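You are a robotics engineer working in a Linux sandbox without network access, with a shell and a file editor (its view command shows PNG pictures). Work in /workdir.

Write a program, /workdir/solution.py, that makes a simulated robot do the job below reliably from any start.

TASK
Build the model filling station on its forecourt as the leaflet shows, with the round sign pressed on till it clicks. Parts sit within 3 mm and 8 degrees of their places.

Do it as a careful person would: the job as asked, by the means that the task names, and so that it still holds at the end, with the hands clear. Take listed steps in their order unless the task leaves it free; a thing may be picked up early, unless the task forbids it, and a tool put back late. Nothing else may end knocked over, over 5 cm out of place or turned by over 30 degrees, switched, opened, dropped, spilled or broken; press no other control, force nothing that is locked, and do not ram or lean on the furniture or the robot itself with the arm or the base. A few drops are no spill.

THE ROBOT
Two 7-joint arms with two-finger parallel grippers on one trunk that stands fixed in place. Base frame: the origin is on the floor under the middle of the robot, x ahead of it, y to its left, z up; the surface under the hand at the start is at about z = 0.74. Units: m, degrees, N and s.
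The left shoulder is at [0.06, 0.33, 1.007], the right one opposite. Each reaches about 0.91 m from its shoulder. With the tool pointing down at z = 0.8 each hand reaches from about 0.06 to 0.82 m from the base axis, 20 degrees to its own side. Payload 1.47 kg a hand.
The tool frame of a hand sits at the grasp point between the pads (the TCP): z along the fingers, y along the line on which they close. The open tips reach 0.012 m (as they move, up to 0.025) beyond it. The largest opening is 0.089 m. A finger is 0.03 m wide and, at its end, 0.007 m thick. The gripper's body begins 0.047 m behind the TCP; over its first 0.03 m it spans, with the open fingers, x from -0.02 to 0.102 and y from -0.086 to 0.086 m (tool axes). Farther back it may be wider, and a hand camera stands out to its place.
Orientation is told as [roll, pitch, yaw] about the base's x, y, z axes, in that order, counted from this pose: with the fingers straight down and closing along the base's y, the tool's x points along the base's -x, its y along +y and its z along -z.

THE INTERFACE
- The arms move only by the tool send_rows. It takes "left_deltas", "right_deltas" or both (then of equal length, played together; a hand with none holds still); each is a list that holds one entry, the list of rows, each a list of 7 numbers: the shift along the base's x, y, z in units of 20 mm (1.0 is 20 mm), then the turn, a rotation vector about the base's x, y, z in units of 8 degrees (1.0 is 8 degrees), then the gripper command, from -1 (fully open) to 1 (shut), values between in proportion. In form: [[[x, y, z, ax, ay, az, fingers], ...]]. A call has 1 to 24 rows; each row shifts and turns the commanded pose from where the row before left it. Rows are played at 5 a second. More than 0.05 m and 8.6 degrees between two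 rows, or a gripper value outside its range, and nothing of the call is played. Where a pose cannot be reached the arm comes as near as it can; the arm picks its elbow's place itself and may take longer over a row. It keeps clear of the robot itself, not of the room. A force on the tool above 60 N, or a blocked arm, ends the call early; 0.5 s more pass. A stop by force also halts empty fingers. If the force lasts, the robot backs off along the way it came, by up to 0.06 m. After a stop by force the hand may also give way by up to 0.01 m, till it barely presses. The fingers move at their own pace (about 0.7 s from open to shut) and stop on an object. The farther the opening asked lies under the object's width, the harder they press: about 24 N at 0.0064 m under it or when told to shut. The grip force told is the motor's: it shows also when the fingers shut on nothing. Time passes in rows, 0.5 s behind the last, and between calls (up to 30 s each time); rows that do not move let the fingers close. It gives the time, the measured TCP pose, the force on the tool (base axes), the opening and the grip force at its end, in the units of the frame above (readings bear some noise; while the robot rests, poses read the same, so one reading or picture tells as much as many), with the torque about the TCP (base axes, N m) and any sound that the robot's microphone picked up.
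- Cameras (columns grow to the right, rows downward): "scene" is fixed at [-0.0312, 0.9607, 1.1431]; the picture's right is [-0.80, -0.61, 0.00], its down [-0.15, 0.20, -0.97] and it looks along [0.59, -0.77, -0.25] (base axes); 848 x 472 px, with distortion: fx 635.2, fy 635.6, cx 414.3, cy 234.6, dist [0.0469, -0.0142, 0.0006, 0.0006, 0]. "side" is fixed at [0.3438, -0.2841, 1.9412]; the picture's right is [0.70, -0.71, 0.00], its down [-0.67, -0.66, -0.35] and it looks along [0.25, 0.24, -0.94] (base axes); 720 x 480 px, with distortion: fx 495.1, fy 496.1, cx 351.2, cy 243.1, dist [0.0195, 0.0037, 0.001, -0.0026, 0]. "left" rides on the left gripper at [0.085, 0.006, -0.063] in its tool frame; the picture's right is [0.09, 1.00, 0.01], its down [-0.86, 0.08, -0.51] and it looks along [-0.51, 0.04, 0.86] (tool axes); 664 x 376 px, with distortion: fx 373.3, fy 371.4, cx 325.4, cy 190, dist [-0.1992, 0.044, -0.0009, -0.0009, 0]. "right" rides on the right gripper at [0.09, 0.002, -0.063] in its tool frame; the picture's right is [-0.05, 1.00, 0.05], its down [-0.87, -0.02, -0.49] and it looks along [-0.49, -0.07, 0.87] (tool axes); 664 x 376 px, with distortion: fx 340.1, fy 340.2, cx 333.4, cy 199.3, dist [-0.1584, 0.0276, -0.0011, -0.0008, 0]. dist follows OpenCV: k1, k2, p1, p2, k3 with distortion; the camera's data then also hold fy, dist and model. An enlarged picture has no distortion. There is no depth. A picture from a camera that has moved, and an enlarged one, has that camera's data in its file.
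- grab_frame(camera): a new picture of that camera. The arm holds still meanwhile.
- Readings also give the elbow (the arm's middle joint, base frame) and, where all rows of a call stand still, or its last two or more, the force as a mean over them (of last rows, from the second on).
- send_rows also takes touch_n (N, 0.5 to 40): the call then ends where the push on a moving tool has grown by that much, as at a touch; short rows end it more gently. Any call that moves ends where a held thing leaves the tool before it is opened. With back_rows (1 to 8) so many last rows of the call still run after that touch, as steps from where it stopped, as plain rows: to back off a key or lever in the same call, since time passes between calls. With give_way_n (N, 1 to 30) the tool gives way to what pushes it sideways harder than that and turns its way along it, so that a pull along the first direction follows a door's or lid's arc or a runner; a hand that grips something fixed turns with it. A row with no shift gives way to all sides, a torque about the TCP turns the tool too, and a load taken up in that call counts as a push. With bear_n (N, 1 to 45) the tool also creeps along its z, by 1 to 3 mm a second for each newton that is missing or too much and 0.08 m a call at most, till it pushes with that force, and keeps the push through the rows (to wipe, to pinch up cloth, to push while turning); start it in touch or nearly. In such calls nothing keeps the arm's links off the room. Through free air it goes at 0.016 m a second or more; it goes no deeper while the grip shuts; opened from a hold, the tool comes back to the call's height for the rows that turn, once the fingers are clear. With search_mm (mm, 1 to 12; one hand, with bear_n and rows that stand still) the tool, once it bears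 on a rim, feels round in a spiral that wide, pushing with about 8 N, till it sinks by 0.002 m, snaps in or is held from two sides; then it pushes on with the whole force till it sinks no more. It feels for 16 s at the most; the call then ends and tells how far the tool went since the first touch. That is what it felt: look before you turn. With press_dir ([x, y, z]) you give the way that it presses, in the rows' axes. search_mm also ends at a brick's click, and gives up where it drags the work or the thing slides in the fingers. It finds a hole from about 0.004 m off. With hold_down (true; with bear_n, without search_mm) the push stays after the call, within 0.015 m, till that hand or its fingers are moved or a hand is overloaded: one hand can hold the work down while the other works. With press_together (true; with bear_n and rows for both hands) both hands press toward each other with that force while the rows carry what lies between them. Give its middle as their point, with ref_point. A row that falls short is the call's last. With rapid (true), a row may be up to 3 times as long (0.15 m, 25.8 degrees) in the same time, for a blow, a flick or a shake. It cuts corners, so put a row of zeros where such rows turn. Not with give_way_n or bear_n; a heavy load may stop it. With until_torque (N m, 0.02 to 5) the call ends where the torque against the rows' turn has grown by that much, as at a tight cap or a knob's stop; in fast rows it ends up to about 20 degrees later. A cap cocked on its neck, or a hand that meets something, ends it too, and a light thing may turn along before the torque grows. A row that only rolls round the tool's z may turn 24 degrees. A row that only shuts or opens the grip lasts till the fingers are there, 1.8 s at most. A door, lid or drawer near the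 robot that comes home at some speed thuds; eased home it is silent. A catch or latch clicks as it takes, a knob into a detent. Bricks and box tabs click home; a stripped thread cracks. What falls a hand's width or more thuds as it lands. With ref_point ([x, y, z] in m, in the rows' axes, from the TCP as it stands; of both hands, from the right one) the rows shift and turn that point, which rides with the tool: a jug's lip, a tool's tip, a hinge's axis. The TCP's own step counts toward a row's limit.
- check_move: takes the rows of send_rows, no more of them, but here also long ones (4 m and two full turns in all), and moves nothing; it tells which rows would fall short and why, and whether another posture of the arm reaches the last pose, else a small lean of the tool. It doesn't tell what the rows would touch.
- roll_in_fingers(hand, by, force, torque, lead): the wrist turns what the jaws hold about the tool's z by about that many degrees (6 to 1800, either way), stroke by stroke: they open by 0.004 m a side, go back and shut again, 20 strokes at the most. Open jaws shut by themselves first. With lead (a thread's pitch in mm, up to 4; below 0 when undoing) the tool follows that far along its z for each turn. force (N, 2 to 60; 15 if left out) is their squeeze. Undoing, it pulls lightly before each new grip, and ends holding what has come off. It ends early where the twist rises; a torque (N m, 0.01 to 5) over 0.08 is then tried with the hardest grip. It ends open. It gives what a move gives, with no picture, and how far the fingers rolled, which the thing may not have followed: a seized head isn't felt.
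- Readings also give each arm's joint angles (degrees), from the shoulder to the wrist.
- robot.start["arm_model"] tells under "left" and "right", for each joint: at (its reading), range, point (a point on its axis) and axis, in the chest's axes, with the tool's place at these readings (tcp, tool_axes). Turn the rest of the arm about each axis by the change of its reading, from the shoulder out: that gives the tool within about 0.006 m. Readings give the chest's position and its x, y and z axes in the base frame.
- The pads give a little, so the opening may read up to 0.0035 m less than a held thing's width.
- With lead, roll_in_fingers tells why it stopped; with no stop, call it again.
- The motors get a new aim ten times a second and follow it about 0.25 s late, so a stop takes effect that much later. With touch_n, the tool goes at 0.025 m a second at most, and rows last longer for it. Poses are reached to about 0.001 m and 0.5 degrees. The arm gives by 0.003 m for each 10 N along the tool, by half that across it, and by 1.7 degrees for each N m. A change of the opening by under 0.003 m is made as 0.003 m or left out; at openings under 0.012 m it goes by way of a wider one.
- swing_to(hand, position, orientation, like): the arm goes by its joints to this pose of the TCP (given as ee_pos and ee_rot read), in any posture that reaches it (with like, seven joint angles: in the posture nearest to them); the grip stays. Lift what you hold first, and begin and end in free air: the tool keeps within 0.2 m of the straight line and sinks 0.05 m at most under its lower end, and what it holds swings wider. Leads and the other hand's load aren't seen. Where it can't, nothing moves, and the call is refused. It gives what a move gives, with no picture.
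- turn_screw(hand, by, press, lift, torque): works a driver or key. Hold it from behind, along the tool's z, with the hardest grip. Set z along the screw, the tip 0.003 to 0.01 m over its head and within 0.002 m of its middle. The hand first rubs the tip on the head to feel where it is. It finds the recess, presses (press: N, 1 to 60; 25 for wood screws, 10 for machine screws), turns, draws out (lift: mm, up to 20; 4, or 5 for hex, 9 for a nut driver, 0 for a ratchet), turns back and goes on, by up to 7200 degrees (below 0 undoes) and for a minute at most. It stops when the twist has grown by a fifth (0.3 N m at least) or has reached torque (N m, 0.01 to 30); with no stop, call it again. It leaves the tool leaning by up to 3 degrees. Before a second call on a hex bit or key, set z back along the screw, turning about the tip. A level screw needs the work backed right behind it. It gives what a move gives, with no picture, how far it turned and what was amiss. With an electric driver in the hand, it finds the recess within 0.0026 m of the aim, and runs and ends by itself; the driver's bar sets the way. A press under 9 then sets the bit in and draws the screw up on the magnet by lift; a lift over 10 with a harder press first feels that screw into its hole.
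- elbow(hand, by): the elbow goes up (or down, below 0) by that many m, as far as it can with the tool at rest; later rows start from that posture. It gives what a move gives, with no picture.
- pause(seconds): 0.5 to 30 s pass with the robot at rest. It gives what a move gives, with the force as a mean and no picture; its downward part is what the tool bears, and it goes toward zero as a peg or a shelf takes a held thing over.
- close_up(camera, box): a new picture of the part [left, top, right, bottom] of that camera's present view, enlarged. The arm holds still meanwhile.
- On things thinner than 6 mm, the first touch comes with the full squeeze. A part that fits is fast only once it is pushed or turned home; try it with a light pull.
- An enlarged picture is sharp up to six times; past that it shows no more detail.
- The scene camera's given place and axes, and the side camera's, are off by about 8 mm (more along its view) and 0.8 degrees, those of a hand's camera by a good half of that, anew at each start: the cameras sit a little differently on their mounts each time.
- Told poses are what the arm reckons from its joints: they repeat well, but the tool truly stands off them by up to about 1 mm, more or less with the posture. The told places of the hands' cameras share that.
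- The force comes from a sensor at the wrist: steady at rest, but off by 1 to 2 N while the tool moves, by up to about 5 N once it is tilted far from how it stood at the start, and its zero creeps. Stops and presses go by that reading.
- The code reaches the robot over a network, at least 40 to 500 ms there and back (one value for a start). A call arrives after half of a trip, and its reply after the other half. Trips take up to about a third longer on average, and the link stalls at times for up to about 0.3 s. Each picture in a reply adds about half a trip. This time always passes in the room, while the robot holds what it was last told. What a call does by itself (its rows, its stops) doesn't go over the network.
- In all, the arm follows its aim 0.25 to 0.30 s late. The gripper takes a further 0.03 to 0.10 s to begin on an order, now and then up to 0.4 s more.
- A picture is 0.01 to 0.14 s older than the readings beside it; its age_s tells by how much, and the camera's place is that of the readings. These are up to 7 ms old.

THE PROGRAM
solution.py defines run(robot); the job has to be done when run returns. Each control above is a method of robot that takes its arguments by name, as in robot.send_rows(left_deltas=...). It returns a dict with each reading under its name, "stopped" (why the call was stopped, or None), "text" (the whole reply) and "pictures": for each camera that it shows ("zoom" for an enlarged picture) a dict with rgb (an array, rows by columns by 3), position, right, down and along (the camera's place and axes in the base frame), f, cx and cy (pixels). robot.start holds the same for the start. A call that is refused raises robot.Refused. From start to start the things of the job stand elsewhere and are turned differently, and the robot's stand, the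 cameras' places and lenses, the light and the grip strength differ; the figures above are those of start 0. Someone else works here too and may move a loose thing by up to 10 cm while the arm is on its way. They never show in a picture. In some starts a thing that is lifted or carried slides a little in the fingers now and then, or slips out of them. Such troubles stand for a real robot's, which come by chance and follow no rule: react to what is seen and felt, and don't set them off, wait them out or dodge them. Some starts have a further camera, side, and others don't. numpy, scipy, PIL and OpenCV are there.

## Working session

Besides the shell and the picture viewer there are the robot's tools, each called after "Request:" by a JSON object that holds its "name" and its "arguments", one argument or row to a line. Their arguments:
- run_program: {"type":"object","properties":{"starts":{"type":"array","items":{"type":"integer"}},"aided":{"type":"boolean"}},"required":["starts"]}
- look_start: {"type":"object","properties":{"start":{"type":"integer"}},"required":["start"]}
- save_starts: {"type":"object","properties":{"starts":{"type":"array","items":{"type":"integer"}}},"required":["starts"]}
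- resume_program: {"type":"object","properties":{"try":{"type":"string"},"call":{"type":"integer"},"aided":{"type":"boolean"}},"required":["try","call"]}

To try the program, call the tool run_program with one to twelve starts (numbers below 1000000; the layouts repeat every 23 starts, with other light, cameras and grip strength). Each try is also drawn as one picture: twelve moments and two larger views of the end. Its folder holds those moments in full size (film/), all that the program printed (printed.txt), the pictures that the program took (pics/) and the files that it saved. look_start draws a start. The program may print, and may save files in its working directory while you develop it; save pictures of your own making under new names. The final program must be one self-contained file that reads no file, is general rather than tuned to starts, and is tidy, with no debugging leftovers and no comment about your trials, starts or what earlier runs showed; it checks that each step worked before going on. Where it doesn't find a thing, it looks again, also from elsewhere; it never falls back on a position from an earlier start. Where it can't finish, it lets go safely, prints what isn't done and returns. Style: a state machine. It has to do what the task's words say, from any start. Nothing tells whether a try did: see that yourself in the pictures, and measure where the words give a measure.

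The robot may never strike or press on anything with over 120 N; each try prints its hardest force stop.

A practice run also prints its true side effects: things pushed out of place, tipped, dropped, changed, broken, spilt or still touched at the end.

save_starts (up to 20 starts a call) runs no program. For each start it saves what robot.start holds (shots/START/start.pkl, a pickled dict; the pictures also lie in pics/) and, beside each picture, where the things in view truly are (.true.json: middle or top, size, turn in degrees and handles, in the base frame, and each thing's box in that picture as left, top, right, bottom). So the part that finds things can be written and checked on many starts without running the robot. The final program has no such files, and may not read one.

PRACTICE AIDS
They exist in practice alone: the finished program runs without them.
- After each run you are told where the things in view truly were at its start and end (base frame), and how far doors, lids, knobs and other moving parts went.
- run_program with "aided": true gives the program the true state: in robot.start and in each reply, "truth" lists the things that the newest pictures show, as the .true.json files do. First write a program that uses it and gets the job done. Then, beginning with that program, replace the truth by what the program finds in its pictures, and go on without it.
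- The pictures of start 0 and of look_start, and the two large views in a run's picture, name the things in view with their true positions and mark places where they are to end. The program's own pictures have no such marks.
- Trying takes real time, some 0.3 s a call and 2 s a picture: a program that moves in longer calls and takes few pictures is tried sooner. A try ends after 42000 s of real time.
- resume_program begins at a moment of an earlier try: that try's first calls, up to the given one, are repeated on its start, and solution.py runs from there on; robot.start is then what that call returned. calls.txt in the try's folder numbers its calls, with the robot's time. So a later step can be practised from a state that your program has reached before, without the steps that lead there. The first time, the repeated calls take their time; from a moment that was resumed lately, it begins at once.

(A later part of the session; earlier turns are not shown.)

```bash
cd /workdir && cat src/a_geometry.py src/b_shapes.py
```

```text
"""Builds the model filling station on its forecourt, in the order of the leaflet.

Lengths are in mm and angles in degrees.  A pose is a 4x4 matrix, and a box is the 4x4
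matrix that maps the cube [-1, 1]^3 onto it.  Most functions also take stacks of them.
"""
import copy
import itertools
from dataclasses import dataclass

import cv2
import numpy as np
from numpy.linalg import inv, norm
from scipy.spatial.transform import Rotation


class Trouble(Exception):
    """A step did not work out."""


# ---------------------------------------------------------------------------- geometry

X, Y, Z = np.eye(3)
CUBE = np.array(list(itertools.product((-1.0, 1.0), repeat=3)))
BASE = np.eye(4)
NO_BOXES = np.zeros((0, 4, 4))


def unit(vectors):
    return vectors / np.maximum(norm(vectors, axis=-1, keepdims=True), 1e-9)


def pose(at=(0, 0, 0), turn=(0, 0, 0)):
    """The pose with this position and rotation vector."""
    at, turn = np.broadcast_arrays(np.asarray(at, float), np.asarray(turn, float))
    rotation = Rotation.from_rotvec(np.radians(turn).reshape(-1, 3)).as_matrix()
    result = np.tile(np.eye(4), at.shape[:-1] + (1, 1))
    result[..., :3, :3] = rotation.reshape(at.shape + (3,))
    result[..., :3, 3] = at
    return result


def spin(axis, angles):
    return pose(turn=np.multiply.outer(angles, axis))


def frame(metres, axes):
    """The pose that a reading gives as a position and three axes."""
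    return pose(1000 * np.array(metres),
                Rotation.from_matrix(np.transpose(axes)).as_rotvec(degrees=True))


def levelled(place):
    return pose(origin(place), Z * np.degrees(np.arctan2(place[1, 0], place[0, 0])))


def angle_between(a, b):
    return np.degrees(np.arccos(np.clip((a * b).sum(-1), -1, 1)))


def origin(poses):
    return poses[..., :3, 3]


def turn_of(poses):
    turns = Rotation.from_matrix(poses[..., :3, :3].reshape(-1, 3, 3)).as_rotvec(degrees=True)
    return turns.reshape(poses.shape[:-2] + (3,))


def rotate(poses, vectors):
    return vectors @ np.swapaxes(poses[..., :3, :3], -1, -2)


def carry(poses, points):
    """Where points (n, 3) given in these poses lie outside them."""
    return rotate(poses, np.atleast_2d(points)) + origin(poses)[..., None, :]


def step_between(a, b):
    """Shift and turn, in the outer axes, from pose a to pose b."""
    return np.concatenate([origin(b) - origin(a), turn_of(b @ inv(a))], axis=-1)


def stepped(poses, steps):
    """The poses shifted, and turned about their own origins, in the outer axes."""
    steps = np.asarray(steps, float)
    return pose(origin(poses) + steps[..., :3], steps[..., 3:]) @ pose(-origin(poses)) @ poses


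def apart(a, b):
    """Distance and angle between poses."""
    step = step_between(a, b)
    return norm(step[..., :3], axis=-1), norm(step[..., 3:], axis=-1)


def line(a, b, stride=25.0, swing=7.0):
    """Evenly spaced poses from a (left out) to b."""
    distance, angle = apart(a, b)
    count = int(max(distance / stride, angle / swing)) + 1
    return stepped(a, np.outer(np.arange(1, count + 1) / count, step_between(a, b)))


def lattice(xs, ys, zs):
    return np.stack(np.meshgrid(xs, ys, zs), axis=-1).reshape(-1, 3).astype(float)


def box(x, y, z):
    """The box with these (low, high) bounds; a single number stands for (-it, it)."""
    low, high = np.transpose([bound if np.ndim(bound) else (-bound, bound) for bound in (x, y, z)])
    return pose((low + high) / 2) @ np.diag([*np.abs(high - low) / 2, 1])


def grown(boxes, margin):
    size = norm(boxes[..., :3, :3], axis=-2)
    return boxes * np.concatenate([1 + margin / size, np.ones_like(size[..., :1])], axis=-1)[..., None, :]


def inside(points, boxes):
    """Which of the points lie in one of the boxes."""
    return (np.abs(carry(inv(boxes), points)).max(-1) < 1).any(0)


def corners(boxes):
    return carry(boxes, CUBE).reshape(boxes.shape[:-3] + (-1, 3))


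def clearance(bodies, obstacles, most=30.0):
    """Least gap between each body (n, k, 4, 4) and the obstacles (m, 4, 4), by separating axes."""
    result = np.full(len(bodies), most)
    if not len(bodies) or not len(obstacles):
        return result
    size = norm(obstacles[:, :3, :3], axis=1)
    into = inv(obstacles / np.c_[size, np.ones(len(size))][:, None])
    centres = np.einsum("mij,nkj->nkmi", into[:, :3], bodies[..., 3], optimize=True)
    radius = norm(bodies[..., :3, :3], axis=(-2, -1))
    n, k, m = np.nonzero((np.abs(centres) - size).max(-1) - radius[..., None] < most)
    sides = np.swapaxes(into[m, :3, :3] @ bodies[n, k, :3, :3], 1, 2)
    crossed = np.cross(sides[:, :, None], np.eye(3)).reshape(-1, 9, 3)
    axes = unit(np.concatenate([np.broadcast_to(np.eye(3), sides.shape), sides, crossed], axis=1))
    gaps = (np.abs(axes @ centres[n, k, m, :, None])[..., 0]
            - np.abs(axes @ np.swapaxes(sides, 1, 2)).sum(-1) - (np.abs(axes) @ size[m, :, None])[..., 0])
    np.minimum.at(result, n, np.where(norm(axes, axis=-1) > 0.5, gaps, -np.inf).max(-1))
    return result


def hidden(eye, points, boxes):
    """Which points have one of the boxes between them and the eye."""
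    into = inv(boxes)
    begin = carry(into, eye[None])
    along = carry(into, points + unit(eye - points)) - begin + 1e-12
    near, far = (-1 - begin) / along, (1 - begin) / along
    enter, leave = np.minimum(near, far).max(-1), np.maximum(near, far).min(-1)
    return ((enter < leave) & (enter < 1) & (leave > 0)).any(0)


# ---------------------------------------------------------------------------- the kit

# Hue, hue spread, range of saturation, range of brightness.
COLOURS = {
    "white": (0, 999, (-1, 0.26), (0.30, 2)),
    "bright": (0, 999, (-1, 0.26), (0.56, 2)),
    "grey": (0, 999, (-1, 0.36), (0.10, 0.62)),
    "steel": (0, 999, (-1, 0.46), (0.08, 0.66)),
    "dark": (0, 999, (-1, 2), (-1, 0.40)),
    "red": (2, 24, (0.32, 2), (0.12, 2)),
    "yellow": (51, 18, (0.26, 2), (0.22, 2)),
    "green": (144, 34, (0.40, 2), (0.08, 2)),
    "grass": (82, 24, (0.33, 2), (0.20, 2)),
    "blue": (214, 24, (0.22, 2), (0.12, 2)),
    "wood": (33, 15, (0.26, 0.75), (0.25, 2)),
    "table": (135, 55, (0.07, 0.55), (0.10, 2)),
}
CHANNEL = {name: index for index, name in enumerate(COLOURS)}


class Shape:
    """What a thing looks like, what room it takes and where it can be held.

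    Its origin is the middle of its foot, with z up as it stands in the finished model.
    """

    def __init__(self, name, period=180, ups=(Z,), usual=1, play=0.5):
        self.name = name
        self.ups, self.usual = ups, usual  # the sides that can be uppermost at rest; the first so many often are
        self.play = play  # how far askew it can sit between the pads
        self.twins = spin(Z, np.arange(0, 360, period))  # turns that leave it looking the same
        self.solids = NO_BOXES
        self.edges = np.zeros((0, 4, 3))  # point, normal of one face, of the other, direction
        self.spots = np.zeros((0, 2, 3))  # point, normal
        self.channels = np.zeros(0, int)
        self.weights = np.zeros(0)
        self.holds = []  # (pose with y along the line of closing, width)

    def solid(self, piece):
        self.solids = np.concatenate([self.solids, piece[None]])

    def edge(self, a, b, normal, other_normal):
        count = int(np.clip(norm(b - a) / 2.5, 3, 20))
        rest = np.broadcast_to([normal, other_normal, unit(b - a)], (count, 3, 3))
        points = np.linspace(a, b, count + 2)[1:-1, None]
        self.edges = np.concatenate([self.edges, np.concatenate([points, rest], axis=1)])

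    def outline(self, points, normal, closed=True):
        points, normal = np.array(points, float), unit(np.array(normal, float))
        for a, b in list(zip(points, np.roll(points, -1, axis=0)))[:None if closed else -1]:
            self.edge(a, b, normal, normal)

    def dots(self, points, normals, colour, weight=1.0):
        spots = np.stack(np.broadcast_arrays(points, unit(np.array(normals, float))), axis=1)
        self.spots = np.concatenate([self.spots, spots])
        self.channels = np.r_[self.channels, [CHANNEL[colour]] * len(spots)]
        self.weights = np.r_[self.weights, [weight / len(spots)] * len(spots)]

    def patch(self, piece, faces, colour, weight=1.0, outlined=True):
        """Colours these faces of a box, over whatever colour was there."""
        covered = np.abs(carry(inv(piece), self.spots[:, 0])).max(1, initial=0) < 1.01
        covered &= (self.spots[:, 1] @ np.transpose(faces)).max(1, initial=0) > 0.9
        self.spots, self.channels, self.weights = (
            table[~covered] for table in (self.spots, self.channels, self.weights))
        for normal in faces:
            u, v = np.roll(normal, 1), np.roll(normal, 2)
            counts = [int(np.clip(norm(rotate(piece, side)) / 3, 1, 5)) for side in (u, v)]
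            grid = [normal + a * u + b * v
                    for a, b in itertools.product(*[np.linspace(-1, 1, 2 * n + 1)[1::2] for n in counts])]
            self.dots(carry(piece, np.array(grid)), normal, colour, weight)
            if outlined:
                self.outline(carry(piece, normal + np.array([u + v, u - v, -u - v, v - u])), normal)

    def block(self, piece, colour, weight=1.0):
        self.solid(piece)
        self.patch(piece, [X, -X, Y, -Y, Z, -Z], colour, weight, outlined=False)
        for along, a, b in itertools.product((X, Y, Z), (-1, 1), (-1, 1)):
            u, v = a * np.roll(along, 1), b * np.roll(along, 2)
            self.edge(*carry(piece, np.array([u + v - along, u + v + along])), u, v)

    def hold(self, axis, width, *points):
        closing = pose(turn=unit(np.cross(Y, axis)) * np.degrees(np.arccos(axis[1])))
        self.holds += [(pose(point) @ closing, width) for point in points]

    def join(self, other, place):
        """Takes in another shape that stands at this place."""
        def moved(marks):
            return rotate(place, marks) + np.outer(np.arange(marks.shape[1]) == 0, origin(place))

        self.solids = np.concatenate([self.solids, place @ other.solids])
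        self.edges = np.concatenate([self.edges, moved(other.edges)])
        self.spots = np.concatenate([self.spots, moved(other.spots)])
        self.channels = np.r_[self.channels, other.channels]
        self.weights = np.r_[self.weights, 0.1 * other.weights]

    def finished(self):
        """Shuffles the marks, so that the first few of them stand for all."""
        order = np.random.default_rng(0).permutation
        self.edges = self.edges[order(len(self.edges))]
        mixed = order(len(self.spots))
        self.spots, self.channels, self.weights = self.spots[mixed], self.channels[mixed], self.weights[mixed]
        self.corners = corners(self.solids)
        self.middle = (self.corners.min(0) + self.corners.max(0)) / 2
        self.radius = norm(self.corners - self.middle, axis=1).max()
        return self

    def core(self, rest):
        """A copy whose first marks are those that a turn about the upright moves least, in this pose."""
        def order(marks):
            downward = rotate(rest, marks[:, 1:3])[..., 2].max(1) < -0.5
            return np.argsort(norm(carry(rest, marks[:, 0])[:, :2], axis=1).clip(14) + 999 * downward, kind="stable")

        core, first = copy.copy(self), order(self.spots)
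        core.spots, core.channels, core.weights = self.spots[first], self.channels[first], self.weights[first]
        core.edges = self.edges[order(self.edges)]
        return core

    def resting(self, up):
        """Its pose on a level surface through the origin, with this direction of it upward."""
        axis = unit(np.cross(up, Z)) if abs(up[2]) < 1 else X
        turned = spin(axis, np.degrees(np.arccos(up[2]))) @ pose(-self.middle)
        return pose(-Z * carry(turned, self.corners)[:, 2].min()) @ turned


def wall(name, half, period=180):
    shape = Shape(name, period, ups=(Z, Y, X, -Z) + (-Y, -X) * (period == 360))
    shape.block(box(half, 4, (0, 76)), "white")
    shape.patch(box(half, 4, (62, 67)), [Y, -Y], "red", 1.5)
    shape.patch(box(half, 4, (62, 67)), [X, -X], "red", 0.3, outlined=False)
    shape.hold(Y, 8, (0, 0, 64))
    if half < 40:
        shape.hold(X, 2 * half, (0, 0, 64), (0, 0, 40))
    else:
        shape.hold(Y, 8, (-30, 0, 64), (30, 0, 64), (-44, 0, 45), (44, 0, 45))
        shape.hold(Z, 76, (-30, 0, 38), (0, 0, 38), (30, 0, 38))
    return shape


def short_wall():
    return wall("short wall", 17.6).finished()


def back_wall():
    shape = wall("long wall", 55)
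    shape.patch(box(9.5, 4, (43, 55)), [Y, -Y], "dark", 0.7)
    return shape.finished()


def shop_front():
    shape = wall("shop front", 55, period=360)
    shape.patch(box(9.5, 4, (43, 55)), [Y], "white", 0.7, outlined=False)
    shape.patch(box((-46, 6.5), 4, (24.5, 55.3)), [-Y], "dark", 0.7)
    shape.patch(box((20, 42.5), 4, (11.3, 55.3)), [-Y], "red", 0.7)
    return shape.finished()


def roof():
    shape = Shape("roof", ups=(Z, -Z, Y))
    shape.block(box(58.6, 28.1, (4.2, 11.3)), "red", 0.5)
    shape.patch(box(55.05, 24.75, (4.2, 12.3)), [Z], "grey")
    shape.dots([(x, y, 12) for x in (-50, -25, 0, 25, 50) for y in (-26.5, 26.5)]
               + [(x, y, 12) for x in (-57, 57) for y in (-15, 0, 15)], Z, "red")
    shape.block(box(8.7, 6.6, (12.3, 18.3)), "white", 0.1)
    shape.solid(box(46.5, 17.3, (0, 4.2)))
    shape.patch(box(46.5, 17.3, (4, 11)), [-Z], "white")
    shape.hold(Y, 57, (0, 0, 6), (-25, 0, 6), (25, 0, 6))
    return shape.finished()


def pump(colour):
    shape = Shape(colour + " pump", ups=(Z, Y, X))
    shape.block(box(10, 7, (0, 46)), colour)
    shape.patch(box(7.1, 7, (29.3, 42)), [Y, -Y], "white", 0.3)
    shape.solid(box(6.5, 4.5, (46, 59)))
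    shape.patch(box(5, 4, (49, 58.5)), [Y, -Y, Z], "white", 0.5, outlined=False)
    shape.solid(box(13, 2, (14, 38)))
    shape.hold(Y, 14, (0, 0, 36))
    return shape.finished()


def column():
    shape = Shape("column", period=90, ups=(Z, Y))
    shape.block(box(6, 6, (0, 96)), "white")
    shape.patch(box(6, 6, (15, 33)), [X, -X, Y, -Y], "red", 0.7)
    shape.block(box(3.5, 3.5, (96, 100.5)), "white", 0.1)
    for axis in (X, Y):
        shape.hold(axis, 12, (0, 0, 80), (0, 0, 58))
    return shape.finished()


def canopy():
    shape = Shape("canopy", ups=(Z, -Z, Y))
    shape.block(box(78, 27, (0, 12)), "white")
    shape.patch(box(76, 27, (2, 10)), [Y, -Y], "red", 0.4, outlined=False)
    for x in (-60, 60):
        shape.patch(box((x - 3.8, x + 3.8), 3.8, (0, 1)), [-Z], "grey", 0.3)
    shape.hold(Y, 54, (0, 0, 6), (-30, 0, 6), (30, 0, 6))
    return shape.finished()


def pole():
    shape = Shape("pole", ups=(Z, Y, X))
    shape.block(box(6, 4, (0, 94)), "steel")
    shape.block(box(4, 2.3, (94, 99.5)), "steel", 0.1)
    shape.hold(Y, 8, (0, 0, 78), (0, 0, 56))
    shape.hold(X, 12, (0, 0, 78), (0, 0, 56))
    return shape.finished()


def sign():
    shape = Shape("sign", ups=(Y, Z), usual=2, play=4)
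    shape.block(box(10, 7, (0, 11)), "yellow", 0.5)
    disc = pose(31 * Z)
    spokes = rotate(spin(Y, np.arange(0, 360, 22.5)), X)
    for angle in (0, 45, 90, 135):
        shape.solid(disc @ spin(Y, angle) @ box(21, 5.15, 8.7))
    shape.dots(carry(disc, 22 * spokes), spokes, "yellow")
    for side in (Y, -Y):
        face = pose(5.15 * side) @ disc
        shape.dots(carry(face, 18.5 * spokes), side, "red")
        shape.dots(carry(face, 14.5 * spokes[np.abs(spokes[:, 2]) > 0.6]), side, "white", 0.5)
        for radius, outer in ((22, spokes), (17, side + 0 * spokes)):
            ring = [carry(face, radius * spokes), side + 0 * spokes, outer, np.cross(spokes, Y)]
            shape.edges = np.concatenate([shape.edges] + 2 * [np.stack(ring, axis=1)])
    shape.hold(Y, 10.3, (0, 0, 36))
    for spoke in spokes[[0, 1, 2, -1, -2]]:
        shape.hold(spoke, 44, (0, 0, 31))
    return shape.finished()


def taxi():
    shape = Shape("taxi", period=360, ups=(Z, Y, -Y), play=2)
    for piece in (box(55, 19.5, (5, 18)), box(41, 20.5, (0, 16)), box((-25, 11), 15, (18, 33))):
        shape.solid(piece)
    for x, z in (((-52, -36), 20), ((-22, -12), 31), ((0, 9), 31), ((24, 50), 19)):
        shape.patch(box(x, 14, (z - 1, z)), [Z], "yellow", 0.4, outlined=False)
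    shape.patch(box(20, 20.4, (7, 16)), [Y, -Y], "yellow", outlined=False)
    for side in (1, -1):
        flank = np.array([1, side, 1])
        shape.outline(flank * [(-31.9, 17.3, 19), (21.2, 17.3, 19), (10, 15.3, 30.3), (-23.1, 15.3, 30.3)],
                      flank * [0, 1, 0.25])
        shape.dots(flank * [(x, 16.3, 24.5) for x in (-22, -14, -7, 3, 10)], flank * [0, 1, 0.25], "dark", 0.5)
        arch = np.array([(-9.5, 20.4, 5.4), (-6.5, 20.4, 14.3), (0, 20.4, 16.8), (6.5, 20.4, 14.3), (9.5, 20.4, 5.4)])
        shape.outline(flank * np.concatenate([arch - 33.75 * X, arch + 33.75 * X]), side * Y, closed=False)
        shape.edge(flank * [-45, 19.5, 17], flank * [45, 19.5, 17], Z, Z)
    for top, bottom in ((11.6, 20.3), (-25.2, -32.5)):
        normal = (np.sign(top), 0, 1)
        shape.outline([(top, -14, 30.2), (top, 14, 30.2), (bottom, 16, 20.8), (bottom, -16, 20.8)], normal)
        shape.dots([((top + bottom) / 2, y, 25.5) for y in (-9, -3, 3, 9)], normal, "dark", 0.4)
    for x, z in ((54, 16), (-55.5, 18)):
        shape.edge(np.array([x, -13, z]), np.array([x, 13, z]), Z, Z)
    shape.hold(Y, 41, (0, 0, 12), (-20, 0, 12), (20, 0, 12), (-36, 0, 12), (36, 0, 12))
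    return shape.finished()


def forecourt():
    def level(x, y, half_x, half_y, z):
        return box((x - half_x, x + half_x), (y - half_y, y + half_y), (z - 1, z))

    shape = Shape("forecourt", period=360)
    shape.block(box(150, 95, (-16, 0)), "white", 0.05)
    shape.patch(box(150, 95, (-1, 0)), [Z], "white", outlined=False)
    shape.patch(level(-68, 57, 75, 31, 0.4), [Z], "grass")
    shape.patch(level(-40, -66, 43.5, 22.7, 0), [Z], "grey", 0.2)
    shape.solid(level(-40, -12, 78, 14, 4) @ np.diag([1, 1, 7, 1]) @ pose(-0.86 * Z))
    for rim in ((82, 58, 55.3, 26.3, 0), (82, 58, 46.7, 17.7, 0), (118, -62, 6.3, 4.3, 0),
                (-100, -12, 6.3, 6.3, 4), (20, -12, 6.3, 6.3, 4),
                (-60, -12, 10.3, 7.3, 4), (-20, -12, 10.3, 7.3, 4)):
        shape.outline(carry(level(*rim), np.array([Z + X + Y, Z + X - Y, Z - X - Y, Z - X + Y])), Z)
    return shape.finished()


def leaflet():
    shape, sheet = Shape("leaflet", period=360), Shape("sheet")
    sheet.dots(lattice(np.arange(-200, 201, 25), [0], np.arange(10, 300, 25)), -Y, "bright", 10)
    sheet.outline([(-210, 0, 300), (-210, 0, 150), (-210, 0, 70), (-210, 0, 0),
                   (210, 0, 0), (210, 0, 70), (210, 0, 150), (210, 0, 300)], -Y, closed=False)
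    sheet.solid(box(214, (0, 12), (0, 304)))
    shape.join(sheet, spin(X, -27))
    shape.solid(box(214, (65, 195), (0, 110)))
    return shape.finished()


@dataclass(eq=False)
class Step:
    """A step of the leaflet: the part, its pose on the forecourt, and how it goes in."""
    shape: Shape
    goal: np.ndarray
    depth: float  # of its seat
    lead: tuple = (0, 0)  # the corner of its foot that is leaned into a tight socket first
    clicks: bool = False

    @property
    def side(self):
        return np.array([*self.lead, 0.0])

    def entering(self, outward, height, lean=1.0):
        """Its pose over the goal, leaned toward the leading corner and shifted that way."""
        half = np.diag(self.shape.solids[0])[:3]
        tilt = lean * self.side * np.minimum(4, np.degrees(1 / half))
        corner = self.side * half
        return pose(corner + outward * self.side + height * Z, np.cross(Z, tilt)) @ pose(-corner)


SHORT_WALL, COLUMN = short_wall(), column()
STEPS = [
    Step(SHORT_WALL, pose((31, 58, -10), 90 * Z), 10, (0, 1)),
    Step(SHORT_WALL, pose((133, 58, -10), 90 * Z), 10, (0, -1)),
    Step(back_wall(), pose((82, 80, -10)), 10, (1, 1)),
    Step(shop_front(), pose((82, 36, -10)), 10, (1, -1)),
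    Step(roof(), pose((82, 58, 62)), 4),
    Step(pump("red"), pose((-60, -12, -4)), 8, (-1, -1)),
    Step(pump("green"), pose((-20, -12, -4)), 8, (1, -1)),
    Step(COLUMN, pose((-100, -12, -10)), 14, (-1, -1)),
    Step(COLUMN, pose((20, -12, -10)), 14, (1, -1)),
    Step(canopy(), pose((-40, -12, 86)), 5),
    Step(pole(), pose((118, -62, -10)), 10, (1, -1)),
    Step(sign(), pose((118, -62, 84)), 6, clicks=True),
    Step(taxi(), pose((-40, -66, 0)), 2),
]
```

```bash
cd /workdir && cat src/c_vision.py src/d_arm.py
```

```text
# ---------------------------------------------------------------------------- vision

RANDOM = np.random.default_rng(0)


def camera_pose(picture):
    return frame(picture["position"], [picture["right"], picture["down"], picture["along"]])


def features(rgb):
    """For each pixel: how well it fits each colour, then the doubled direction of its edge."""
    def within(value, low, high, soft):
        return np.clip(np.minimum(value - low, high - value) / soft + 0.5, 0, 1)

    hue, saturation, brightness = cv2.split(cv2.cvtColor(rgb / 255, cv2.COLOR_RGB2HSV))
    layers = [within((hue - middle + 180) % 360 - 180, -spread, spread, 10)
              * within(saturation, *saturations, 0.16) * within(brightness, *brightnesses, 0.12)
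              for middle, spread, saturations, brightnesses in COLOURS.values()]
    smooth = np.sqrt(cv2.GaussianBlur(rgb, (0, 0), 0.7) + 10)
    across, down = (cv2.Sobel(smooth, -1, *order, scale=1 / 8) for order in ((1, 0), (0, 1)))
    strength = (across ** 2 + down ** 2).sum(-1) + 0.08
    for doubled in (down ** 2 - across ** 2, -2 * across * down):
        layers.append(cv2.GaussianBlur(doubled.sum(-1) / strength, (0, 0), 1.5))
    return cv2.GaussianBlur(np.stack(layers, axis=-1), (0, 0), 0.6)


class View:
    """A picture from a hand's camera of things at about this depth."""

    def __init__(self, picture, arm, depth):
        self.arm, self.told = arm, camera_pose(picture)
        self.focal, self.centre = picture["f"], np.array([picture["cx"], picture["cy"]])
        self.rgb = picture["rgb"]
        rgb = np.float32(self.rgb * arm.gains)
        self.size = np.array(rgb.shape[1::-1])
        self.image = cv2.GaussianBlur(255 * (rgb / 255) ** 1.6, (0, 0), 0.8)
        self.hand = arm.tool @ finger_boxes(arm.width)
        self.shrink = min(1.0, depth / self.focal / 0.6)
        self.features = features(cv2.resize(rgb, None, fx=self.shrink, fy=self.shrink,
                                            interpolation=cv2.INTER_AREA))
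        self.free = np.zeros(self.features.shape[:2], np.uint8)
        self.free[1:-1, 1:-1] = 1
        for piece in carry(inv(self.camera) @ self.hand, CUBE):
            if piece[:, 2].min() > 15:
                cv2.fillConvexPoly(self.free, cv2.convexHull(np.int32(self.pixels(piece) * self.shrink)), 0)

    @property
    def camera(self):
        return self.told @ self.arm.correction

    def pixels(self, seen):
        """Where points given in the camera's frame lie in the picture."""
        return seen[..., :2] * (self.focal / np.maximum(seen[..., 2:], 1)) + self.centre

    def cells(self, seen):
        """Row and column of the features at these points; outside the picture, of its rim."""
        cell = ((self.pixels(seen) + 0.5) * self.shrink).astype(np.int32)
        return cell[..., 1].clip(0, self.free.shape[0] - 1), cell[..., 0].clip(0, self.free.shape[1] - 1)

    def facing(self, poses, marks):
        """The marks' points in the camera's frame, and which of them face it."""
        relative = (inv(self.camera) @ poses).astype(np.float32)
        seen = carry(relative, marks[:, 0].astype(np.float32))
        eye = -(origin(relative)[..., None, :] @ relative[..., :3, :3])[..., 0, :]
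        heights = [eye @ marks[:, k].T - (marks[:, 0] * marks[:, k]).sum(1) for k in (1, len(marks[0]) // 2)]
        return relative, seen, np.maximum(*heights) > 0.15 * seen[..., 2]

    def unhidden(self, shape, place, marks, others):
        blockers = np.concatenate([place @ shape.solids @ np.diag([0.97, 0.97, 0.97, 1]), others, self.hand])
        return ~hidden(origin(self.camera), carry(place, marks[:, 0] + 0.3 * marks[:, 1]), blockers)


def colour_share(views, points, colours):
    """For each point, the mean fit of the views to one of the colours, and how many views show it."""
    fit, count = 0, 0
    for view in views:
        cell = view.cells(carry(inv(view.camera), points))
        fit = fit + view.free[cell] * view.features[cell][:, colours].max(1)
        count = count + view.free[cell]
    return fit / np.maximum(count, 1), count


def likeness(shape, poses, views, others=None, count=None):
    """How well the shape in each pose fits the views in colour and edges, from 0 to about 1.

    With other boxes given, the poses lie near the first, and what is hidden there is left out.
    """
    spots, edges = shape.spots[:count], shape.edges[:count]
    colour, colour_weight, edge, edge_weight = np.zeros((4, len(poses)))
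    for view in views:
        _, seen, shown = view.facing(poses, spots)
        cell = view.cells(seen)
        shown = shown * view.free[cell] * shape.weights[:count]
        if others is not None:
            shown *= view.unhidden(shape, poses[0], spots, others)
        colour += (shown * view.features[(*cell, shape.channels[:count])]).sum(1)
        colour_weight += shown.sum(1)

        relative, seen, shown = view.facing(poses, edges)
        cell = view.cells(seen)
        shown = shown * view.free[cell]
        if others is not None:
            shown *= view.unhidden(shape, poses[0], edges, others)
        along = rotate(relative, edges[:, 3].astype(np.float32))
        a, b = (along[..., k] * seen[..., 2] - seen[..., k] * along[..., 2] for k in (0, 1))
        agreement = view.features[(*cell, -2)] * (a * a - b * b) + view.features[(*cell, -1)] * 2 * a * b
        edge += (shown * agreement / (a * a + b * b + 100)).sum(1)
        edge_weight += shown.sum(1)
    colour /= colour_weight + 0.03 * shape.weights[:count].sum()
    return colour ** 1.5 * (0.1 + 1.4 * edge / (edge_weight + 0.05 * len(edges)))


def varied(shape, place, steps, axes):
    """The place shifted, and turned about the shape's middle, by steps in the given axes."""
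    pivot = pose(carry(place, shape.middle)[0] - origin(axes)) @ axes
    return pivot @ pose(steps[..., :3], steps[..., 3:]) @ inv(pivot) @ place


def match_edges(shape, place, view, reach, others):
    """Points of the shape's edges, each with the plane through the camera and the edge seen near it."""
    relative, seen, shown = view.facing(place, shape.edges)
    pixels = view.pixels(seen)
    shown &= ((pixels > 5) & (pixels < view.size - 5)).all(1) & view.unhidden(shape, place, shape.edges, others)
    if not shown.any():
        return np.zeros((2, 0, 3))
    edges, seen, pixels = shape.edges[shown], seen[shown], pixels[shown]
    along = unit(view.pixels(seen + rotate(relative, edges[:, 3])) - pixels)
    across = along[:, ::-1] * [-1, 1]
    span = np.maximum(2.0, reach * view.focal / seen[:, 2:])
    offsets = np.arange(-np.ceil(span.max()) - 1.5, np.ceil(span.max()) + 2, 0.5)
    profiles = np.mean([
        cv2.remap(view.image, np.float32((pixels + slide * along)[:, None] + offsets[:, None] * across[:, None]),
                  None, cv2.INTER_LINEAR, borderMode=cv2.BORDER_REPLICATE) for slide in (-2, 0, 2)], axis=0)
    slope = norm(profiles[:, 2:] - profiles[:, :-2], axis=2)
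    before, here, after, offsets = slope[:, :-2], slope[:, 1:-1], slope[:, 2:], offsets[2:-2]
    peaks = (here >= after) & (here > before) & (here > 2.5) & (np.abs(offsets) < span)
    best = np.arange(len(edges)), (peaks * np.sqrt(here) * np.exp(-(offsets / span) ** 2)).argmax(1)
    offset = offsets[best[1]] + (before - after)[best] / np.minimum(4 * (before + after - 2 * here)[best], -1e-6)
    planes = np.c_[across, (((view.centre - pixels) * across).sum(1) - offset) / view.focal]
    return np.array([edges[:, 0], unit(planes)])[:, peaks[best]]


def misfits(place, cameras, matches):
    return np.concatenate([(carry(inv(camera) @ place, points) * planes).sum(1)
                           for camera, (points, planes) in zip(cameras, matches)])


def least_errors(errors, unknowns, slack, tolerance):
    """Robust least squares for unknowns that should stay within their slack of zero."""
    stiffness = 1 / np.square(slack)
    for _ in range(4):
        error = errors(unknowns)
        slopes = np.array([errors(unknowns + nudge) - error for nudge in 1e-3 * np.eye(len(slack))]) / 1e-3
        weighted = slopes * 1000 / (len(error) + 30) / (1 + (error / tolerance) ** 2)
        unknowns = unknowns - np.linalg.solve(weighted @ slopes.T + np.diag(stiffness),
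                                              weighted @ error + stiffness * unknowns)
    return unknowns


def locate(shape, guess, views, slack, others, axes=BASE):
    """How well the shape fits the views within about the slack of the guess, and where.

    Ever smaller random steps find its colours, then its edges are laid on those in the pictures.
    """
    step, cameras = np.zeros(6), [view.camera for view in views]
    for scale in (1, 0.7, 0.5, 0.35, 0.25, 0.17, 0.12):
        steps = step + RANDOM.normal(size=(160, 6)) * slack * RANDOM.integers(0, 3, (160, 6)) * scale / 2
        steps[0] = step
        scores = likeness(shape, varied(shape, guess, steps, axes), views, others, 150)
        step = steps[np.argmax(scores / (1 + 0.005 * np.square(steps / slack).sum(1)))]
    for reach in (2.0, 1.2, 0.7, 0.5):
        matches = [match_edges(shape, varied(shape, guess, step, axes), view, reach, others) for view in views]
        step = least_errors(lambda step: misfits(varied(shape, guess, step, axes), cameras, matches),
                            step, slack, 0.35 * reach)
    place = varied(shape, guess, step, axes)
    return likeness(shape, place[None], views, others)[0], place


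def sightings(shape, place, views, others):
    """How many of the views would show a good part of the shape."""
    count = 0
    for view in views:
        _, seen, facing = view.facing(place, shape.spots)
        shown = facing * view.free[view.cells(seen)] * view.unhidden(shape, place, shape.spots, others)
        count += shown @ shape.weights > 0.4 * (facing @ shape.weights)
    return count


def likeliest(shape, poses, views, count, keep):
    """Indices of the poses that fit best, judged by so many of the shape's marks."""
    scores = np.zeros(len(poses))
    shown = np.transpose([view.free[view.cells(carry(inv(view.camera) @ poses, shape.middle))][:, 0] for view in views])
    kinds = shown @ 2 ** np.arange(len(views))
    for kind in set(kinds) - {0}:
        alike = np.nonzero(kinds == kind)[0]
        for batch in np.array_split(alike, len(alike) * count // 60000 + 1):
            scores[batch] = likeness(shape, poses[batch], list(itertools.compress(views, shown[batch[0]])), count=count)
    return np.argsort(-scores)[:keep]


def layings(shape, up, views, ground, others, pitch):
    """Poses of the shape at rest on the ground points, where its middle part fits the views."""
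    rest = shape.resting(up)
    marks, upward = carry(rest, shape.spots[:, 0]), rotate(rest, shape.spots[:, 1])[:, 2] > 0.3
    top = np.argmin(np.where(upward, norm(marks - 100 * Z, axis=1), np.inf))
    palette = [CHANNEL["bright"] if channel == CHANNEL["white"] else channel for channel in set(shape.channels[upward])]
    share, count = colour_share(views, ground + marks[top, 2] * Z, palette)
    ground = ground[(share > 0.25) & (count >= min(2, len(views)))]
    ground = ground[clearance(pose(ground + marks[top, 2] * Z)[:, None], others, 1.0) > 0]
    period = 360 / len(shape.twins) if abs(up[2]) == 1 else 360
    coarse = (pose(ground)[:, None] @ spin(Z, np.arange(0, period, 30))).reshape(-1, 4, 4)
    coarse = coarse[likeliest(shape.core(rest), coarse @ rest, views, 14, 1500)]
    fine = int(np.ceil(norm(carry(rest, shape.corners)[:, :2], axis=1).max() / 3 / pitch))
    return (coarse[:, None] @ spin(Z, np.linspace(-15, 15, 2 * fine + 1)[1::2]) @ rest).reshape(-1, 4, 4)


def search(shape, views, ground, ups, others, pitch=3.0):
    """The few likeliest places of the shape, resting with one of these sides up on the ground points."""
    trials = np.concatenate([layings(shape, up, views, ground, others, pitch) for up in ups])
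    for count, keep in ((30, 2000), (150, 1200)):
        trials = trials[likeliest(shape, trials, views, count, keep)]
    trials = trials[clearance(trials[:, None] @ shape.solids, others, 1.0) > -4]
    places = []
    while len(trials) and len(places) < 6:
        places.append(trials[0])
        distance = norm(carry(trials, shape.middle) - carry(trials[0], shape.middle), axis=-1)[:, 0]
        angle = apart(trials[:, None], trials[0] @ shape.twins)[1].min(1)
        trials = trials[(distance > 4 * pitch) | (angle > 40)]
    return places


# ---------------------------------------------------------------------------- the arms

DOWN = spin(Y, 180)
WIDE_OPEN = 89.0
ROOM = 16.0  # kept to everything while an arm swings


def fingertip(width):
    """How far the fingertips reach beyond the TCP at this opening."""
    return np.sqrt(55.0 ** 2 - (width / 2 - 9) ** 2) - 30


def finger_boxes(width):
    """Pad, backing, pivot and outer links of both fingers, in the tool frame."""
    pieces = [(15, (0, 7), (-40, 0)), (8, (7, 14), (-40, -9)), (14, (0, 18), (-55, -40)),
              (8, (16, 34), (-70, -49)), (7, (30, 54 - width / 8), (-86, -60))]
    return np.array([box(x, side * (width / 2 + np.array(out)), fingertip(width) + np.array(back))
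                     for side in (-1, 1) for x, out, back in pieces])


class Arm:
    """One arm with its gripper and camera: its kinematics, its readings and its calls."""

    def __init__(self, robot, side):
        self.robot, self.side = robot, side
        start = robot.start
        model = start["arm_model"][side]
        chest = frame(start["chest position"], start["chest axes"])
        self.pivots = carry(chest, 1000 * np.array(model["point"]))
        self.axes = unit(rotate(chest, np.array(model["axis"])))
        self.model_joints = np.array(model["at"])
        self.model_tool = chest @ frame(model["tcp"], model["tool_axes"])
        self.limits = np.array(model["range"]) + [7, -7]
        self.limits[3, 0], self.limits[5, 0] = 32, 15  # short of a straight elbow or wrist
        self.shoulder = self.pivots[0]
        self.home = pose([330, 1.3 * self.shoulder[1], 1150]) @ spin(X, 180)
        self.command = -1.0
        self.load = NO_BOXES  # what it holds, in the tool frame
        self.read(start)
        self.optics = start["pictures"][side]
        self.told_mount = inv(self.tool) @ camera_pose(self.optics)
        self.correction = BASE  # from the camera's told pose to its true one
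        self.gains = np.ones(3)  # for its white balance
        self.shell = np.array([
            box(24, 52, (-80, -46)), box(33, 50, (-125, -80)), box(38, 38, (-160, -125)),
            box(46, 46, (-285, -160)), box((-57, -33), 17, (-119, -80)),
            self.told_mount @ box(16, 16, (-32, 0)),
            pose([58, 0, -105], -35 * Y) @ box(30, 9, 6)])
        forearm = unit(self.pivots[4] - self.pivots[3]) @ self.axes[4] * self.axes[4]
        self.links = [(2, self.link(self.pivots[1], self.pivots[2], 68)),
                      (3, self.link(self.pivots[3], self.pivots[4] - 250 * unit(forearm), 75)),
                      (4, self.link(self.pivots[4] - 250 * unit(forearm), self.pivots[4], 58))]

    @staticmethod
    def link(a, b, radius):
        along = unit(b - a)
        return (pose((a + b) / 2, unit(np.cross(Z, along)) * np.degrees(np.arccos(along[2])))
                @ box(radius, radius, norm(b - a) / 2 + 0.8 * radius))

    @property
    def mount(self):
        return self.told_mount @ self.correction

    def read(self, reply):
        attitude = Rotation.from_euler("xyz", reply[self.side + "_ee_rot"], degrees=True)
        self.tool = pose(1000 * np.array(reply[self.side + "_ee_pos"]),
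                         attitude.as_rotvec(degrees=True)) @ DOWN
        self.joints = np.array(reply[self.side + "_joint angles"])
        self.force = np.array(reply[self.side + "_force"])
        self.width = 1000 * reply[self.side + "_grip_width"]
        self.stopped, self.text = reply["stopped"], reply["text"]

    def chain(self, joints):
        """How far each link (n, 7, 4, 4) has moved from where the model has it."""
        turns = pose(self.pivots, (joints - self.model_joints)[..., None] * self.axes) @ pose(-self.pivots)
        return np.stack(list(itertools.accumulate(np.swapaxes(turns, 0, 1), np.matmul)), axis=1)

    def forward(self, joints):
        return self.chain(joints)[:, -1] @ self.model_tool

    def solve(self, tools, roll=0.0):
        """Joint angles with the elbow up for tool poses (n, 4, 4), and whether they reach them.

        The last joint stays within half a turn of the given roll.
        """
        wrist = origin(tools) - 250 * tools[:, :3, 2] - self.shoulder
        joints = np.tile([0.0, 15, 0, 85, 0, 70, 0], (len(tools), 1))
        joints[:, 0] = np.degrees(np.arctan2(wrist[:, 1], wrist[:, 0])) * np.sign(self.axes[0, 2])
        weight = np.array([1, 1, 1, 5, 5, 5.0])
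        miss = np.full(len(tools), np.inf)
        for _ in range(25):
            busy = np.nonzero(miss > 0.3)[0]
            if not len(busy):
                break
            links = self.chain(joints[busy])
            reached = links[:, -1] @ self.model_tool
            error = step_between(reached, tools[busy]) * weight
            miss[busy] = norm(error, axis=1)
            axes = rotate(links, self.axes[:, None])[:, :, 0]
            levers = origin(reached)[:, None] - carry(links, self.pivots[:, None])[:, :, 0]
            slopes = np.concatenate([np.radians(np.cross(axes, levers)), axes], axis=2) * weight
            slopes[:, 2] = 0
            normal = np.swapaxes(slopes, 1, 2) @ slopes + 0.02 * np.eye(6)
            change = (slopes @ np.linalg.solve(normal, error[..., None]))[..., 0]
            moved = joints[busy] + np.clip(change, [-25] * 6 + [-180], [25] * 6 + [180])
            joints[busy, :6] = np.clip(moved[:, :6], *self.limits[:6].T)
            joints[busy, 6] = (moved[:, 6] - roll + 180) % 360 - 180 + roll
        most_roll = np.where(joints[:, 5] > 105, 135, self.limits[6, 1])  # else the camera meets the forearm
        return joints, (miss < 1) & (np.abs(joints[:, 6]) < most_roll)

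    def hand(self, width):
        return np.concatenate([finger_boxes(width), self.shell])

    def body(self, tools, joints, riding):
        """Boxes (n, k, 4, 4) of the arm's links and of what rides on the tool."""
        links = self.chain(joints)
        arm = np.stack([links[:, index] @ piece for index, piece in self.links], axis=1)
        return np.concatenate([tools[:, None] @ riding, arm], axis=1)

    @property
    def riding(self):
        return np.concatenate([self.hand(self.width), self.load])

    @property
    def boxes(self):
        return self.body(self.tool[None], self.joints[None], self.riding)[0]

    def follow(self, tools, **options):
        """Sends the tool through the poses; tells whether it went without a stop."""
        tools = np.concatenate([self.tool[None], tools])
        steps = step_between(tools[:-1], tools[1:]) / [20, 20, 20, 8, 8, 8]
        rows = np.c_[steps, np.full(len(steps), self.command)]
        for batch in np.array_split(rows, -(-len(rows) // 24)):
            self.read(self.robot.send_rows(**{self.side + "_deltas": [batch.tolist()]}, **options))
            if self.stopped:
                return False
        return True

    def move(self, tool, stride=25.0, swing=7.0, **options):
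        return self.follow(line(self.tool, tool, stride, swing), **options)

    def settle(self, tool, within=0.5):
        """Works off what friction in the joints leaves between the tool and the pose."""
        for _ in range(3):
            distance, angle = apart(self.tool, tool)
            if distance > within or angle > within:
                self.move(tool)

    def grip(self, width):
        self.command = float(np.clip(1 - 2 * width / WIDE_OPEN, -1, 1))
        self.follow(self.tool[None])

    def swing(self, goal):
        """Goes to these joint angles along a straight line in joint space, in short stages."""
        stages = int(np.abs((goal - self.joints) / [1, 1, 1, 1, 1, 1, 2]).max() / 55) + 1
        for joints in np.linspace(self.joints, goal, stages + 1)[1:]:
            tool = self.forward(joints[None])[0]
            attitude = Rotation.from_matrix((tool @ DOWN)[:3, :3]).as_euler("xyz", degrees=True)
            self.read(self.robot.swing_to(hand=self.side, position=(origin(tool) / 1000).tolist(),
                                          orientation=attitude.tolist(), like=joints.tolist()))
            if self.stopped:
                raise Trouble(self.stopped)

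    def unfold(self):
        """Goes home, into the elbow-up posture that all plans assume."""
        goal = self.solve(self.home[None])[0][0]
        for _ in range(4):
            if np.abs(goal - self.joints).max() > 12:
                try:
                    self.swing(goal)
                except self.robot.Refused:
                    self.move(self.tool @ spin(Z, -np.clip(self.joints[6], -60, 60)))

    def drive(self, route):
        if route is None:
            raise Trouble(f"the {self.side} hand has no free way")
        out, across, back = route
        if len(out) > 1 and not self.follow(out):
            raise Trouble(self.stopped)
        for joints in across:
            try:
                self.swing(joints)
            except self.robot.Refused:
                self.follow(self.path(np.array([self.joints, joints]), 28)[0])
        if len(back) > 1 and not self.follow(back):
            raise Trouble(self.stopped)
        self.settle(back[-1], 4)
        if max(apart(self.tool, back[-1])) > 5:
            raise Trouble(f"the {self.side} hand fell short")

    def passes(self, tools, riding, obstacles):
        """Whether the tool can go through these neighbouring poses without touching anything."""
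        joints, reached = self.solve(tools)
        return (reached.all() and np.ptp(joints[:, 6]) < 90
                and clearance(self.body(tools, joints, riding), obstacles, 5.0).min() > 1.2)

    def path(self, stops, stride):
        """Tool poses and joint angles along straight lines in joint space through the stops."""
        joints = [stops[:1]]
        for a, b in zip(stops, stops[1:]):
            tools = self.forward(np.linspace(a, b, 9))
            distance, angle = apart(tools[:-1], tools[1:])
            count = int(8 * max(distance.max() / stride, angle.max() / 7)) + 1
            joints.append(np.linspace(a, b, count + 1)[1:])
        joints = np.concatenate(joints)
        return self.forward(joints), joints

    def route(self, goal, riding, obstacles, start=None):
        """A way to the goal clear of the obstacles, or None: poses out, joint angles across, poses in."""
        ends = np.array([self.tool if start is None else start, goal])
        first = self.solve(ends[:1], self.joints[6] if start is None else 0)[0][0]
        (last,), (reached,) = self.solve(ends[1:])
        gaps = clearance(self.body(ends, np.array([first, last]), riding), obstacles)

        def free(stops, easing):
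            """Whether the way has room; with easing, it may be as tight as the ends are, near them."""
            tools, joints = self.path(stops, 14)
            distances = norm(origin(tools)[:, None] - origin(ends), axis=-1)
            needed = (gaps - 0.3 * np.abs(gaps) - 0.5 + 0.05 * distances).min(1).clip(max=ROOM) if easing else ROOM
            return (clearance(self.body(tools, joints, riding), obstacles, ROOM + 1) > needed).all()

        def ways_out(end, joints, gap):
            if gap > ROOM:
                yield [joints]
            for direction in (Z, -end[:3, 2], Z - 0.5 * unit((origin(end) - self.shoulder) * [1, 1, 0])):
                stops = [joints]
                for stop, fine in zip(*self.solve(pose(np.outer([35, 80, 140, 220], direction)) @ end, joints[6])):
                    if not (fine and free([stops[-1], stop], True)):
                        break
                    stops = stops + [stop]
                    if free([stop], False):
                        yield stops

        if not reached:
            return None
        pairs = itertools.product(ways_out(ends[0], first, gaps[0]), ways_out(goal, last, gaps[1]))
        pairs = sorted(pairs, key=lambda pair: len(pair[0] + pair[1]))
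        for between, (out, back) in itertools.product(([], list(self.solve(self.home[None])[0])), pairs):
            if free([out[-1], *between, back[-1]], False):
                return self.path(out, 14)[0], [*between, back[-1]], self.path(back[::-1], 14)[0]
        return None

    def picture(self, points, enlarged=False):
        """A view without distortion of these points, enlarged to them or as wide as it goes."""
        height, width = self.optics["rgb"].shape[:2]
        low, high = np.zeros(2), np.array([width, height], float)
        seen = carry(inv(self.tool @ self.told_mount), points)
        if enlarged:
            rays = np.clip(seen / np.maximum(seen[:, 2:], 10), [-1.3, -0.9, 1], [1.3, 0.9, 1])
            lens = np.array([[self.optics["f"], 0, self.optics["cx"]],
                             [0, self.optics.get("fy", self.optics["f"]), self.optics["cy"]], Z])
            pixels = cv2.projectPoints(rays, 0 * Z, 0 * Z, lens, self.optics.get("dist"))[0][:, 0]
            half = np.clip(np.ptp(pixels, axis=0) / 2, 30, high / 2)
            middle = np.clip((pixels.min(0) + pixels.max(0)) / 2, half, high - half)
            low, high = middle - half, middle + half
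        reply = self.robot.close_up(camera=self.side, box=[int(edge) for edge in (*low, *high)])
        return View(reply["pictures"]["zoom"], self, norm(seen.mean(0)))
```

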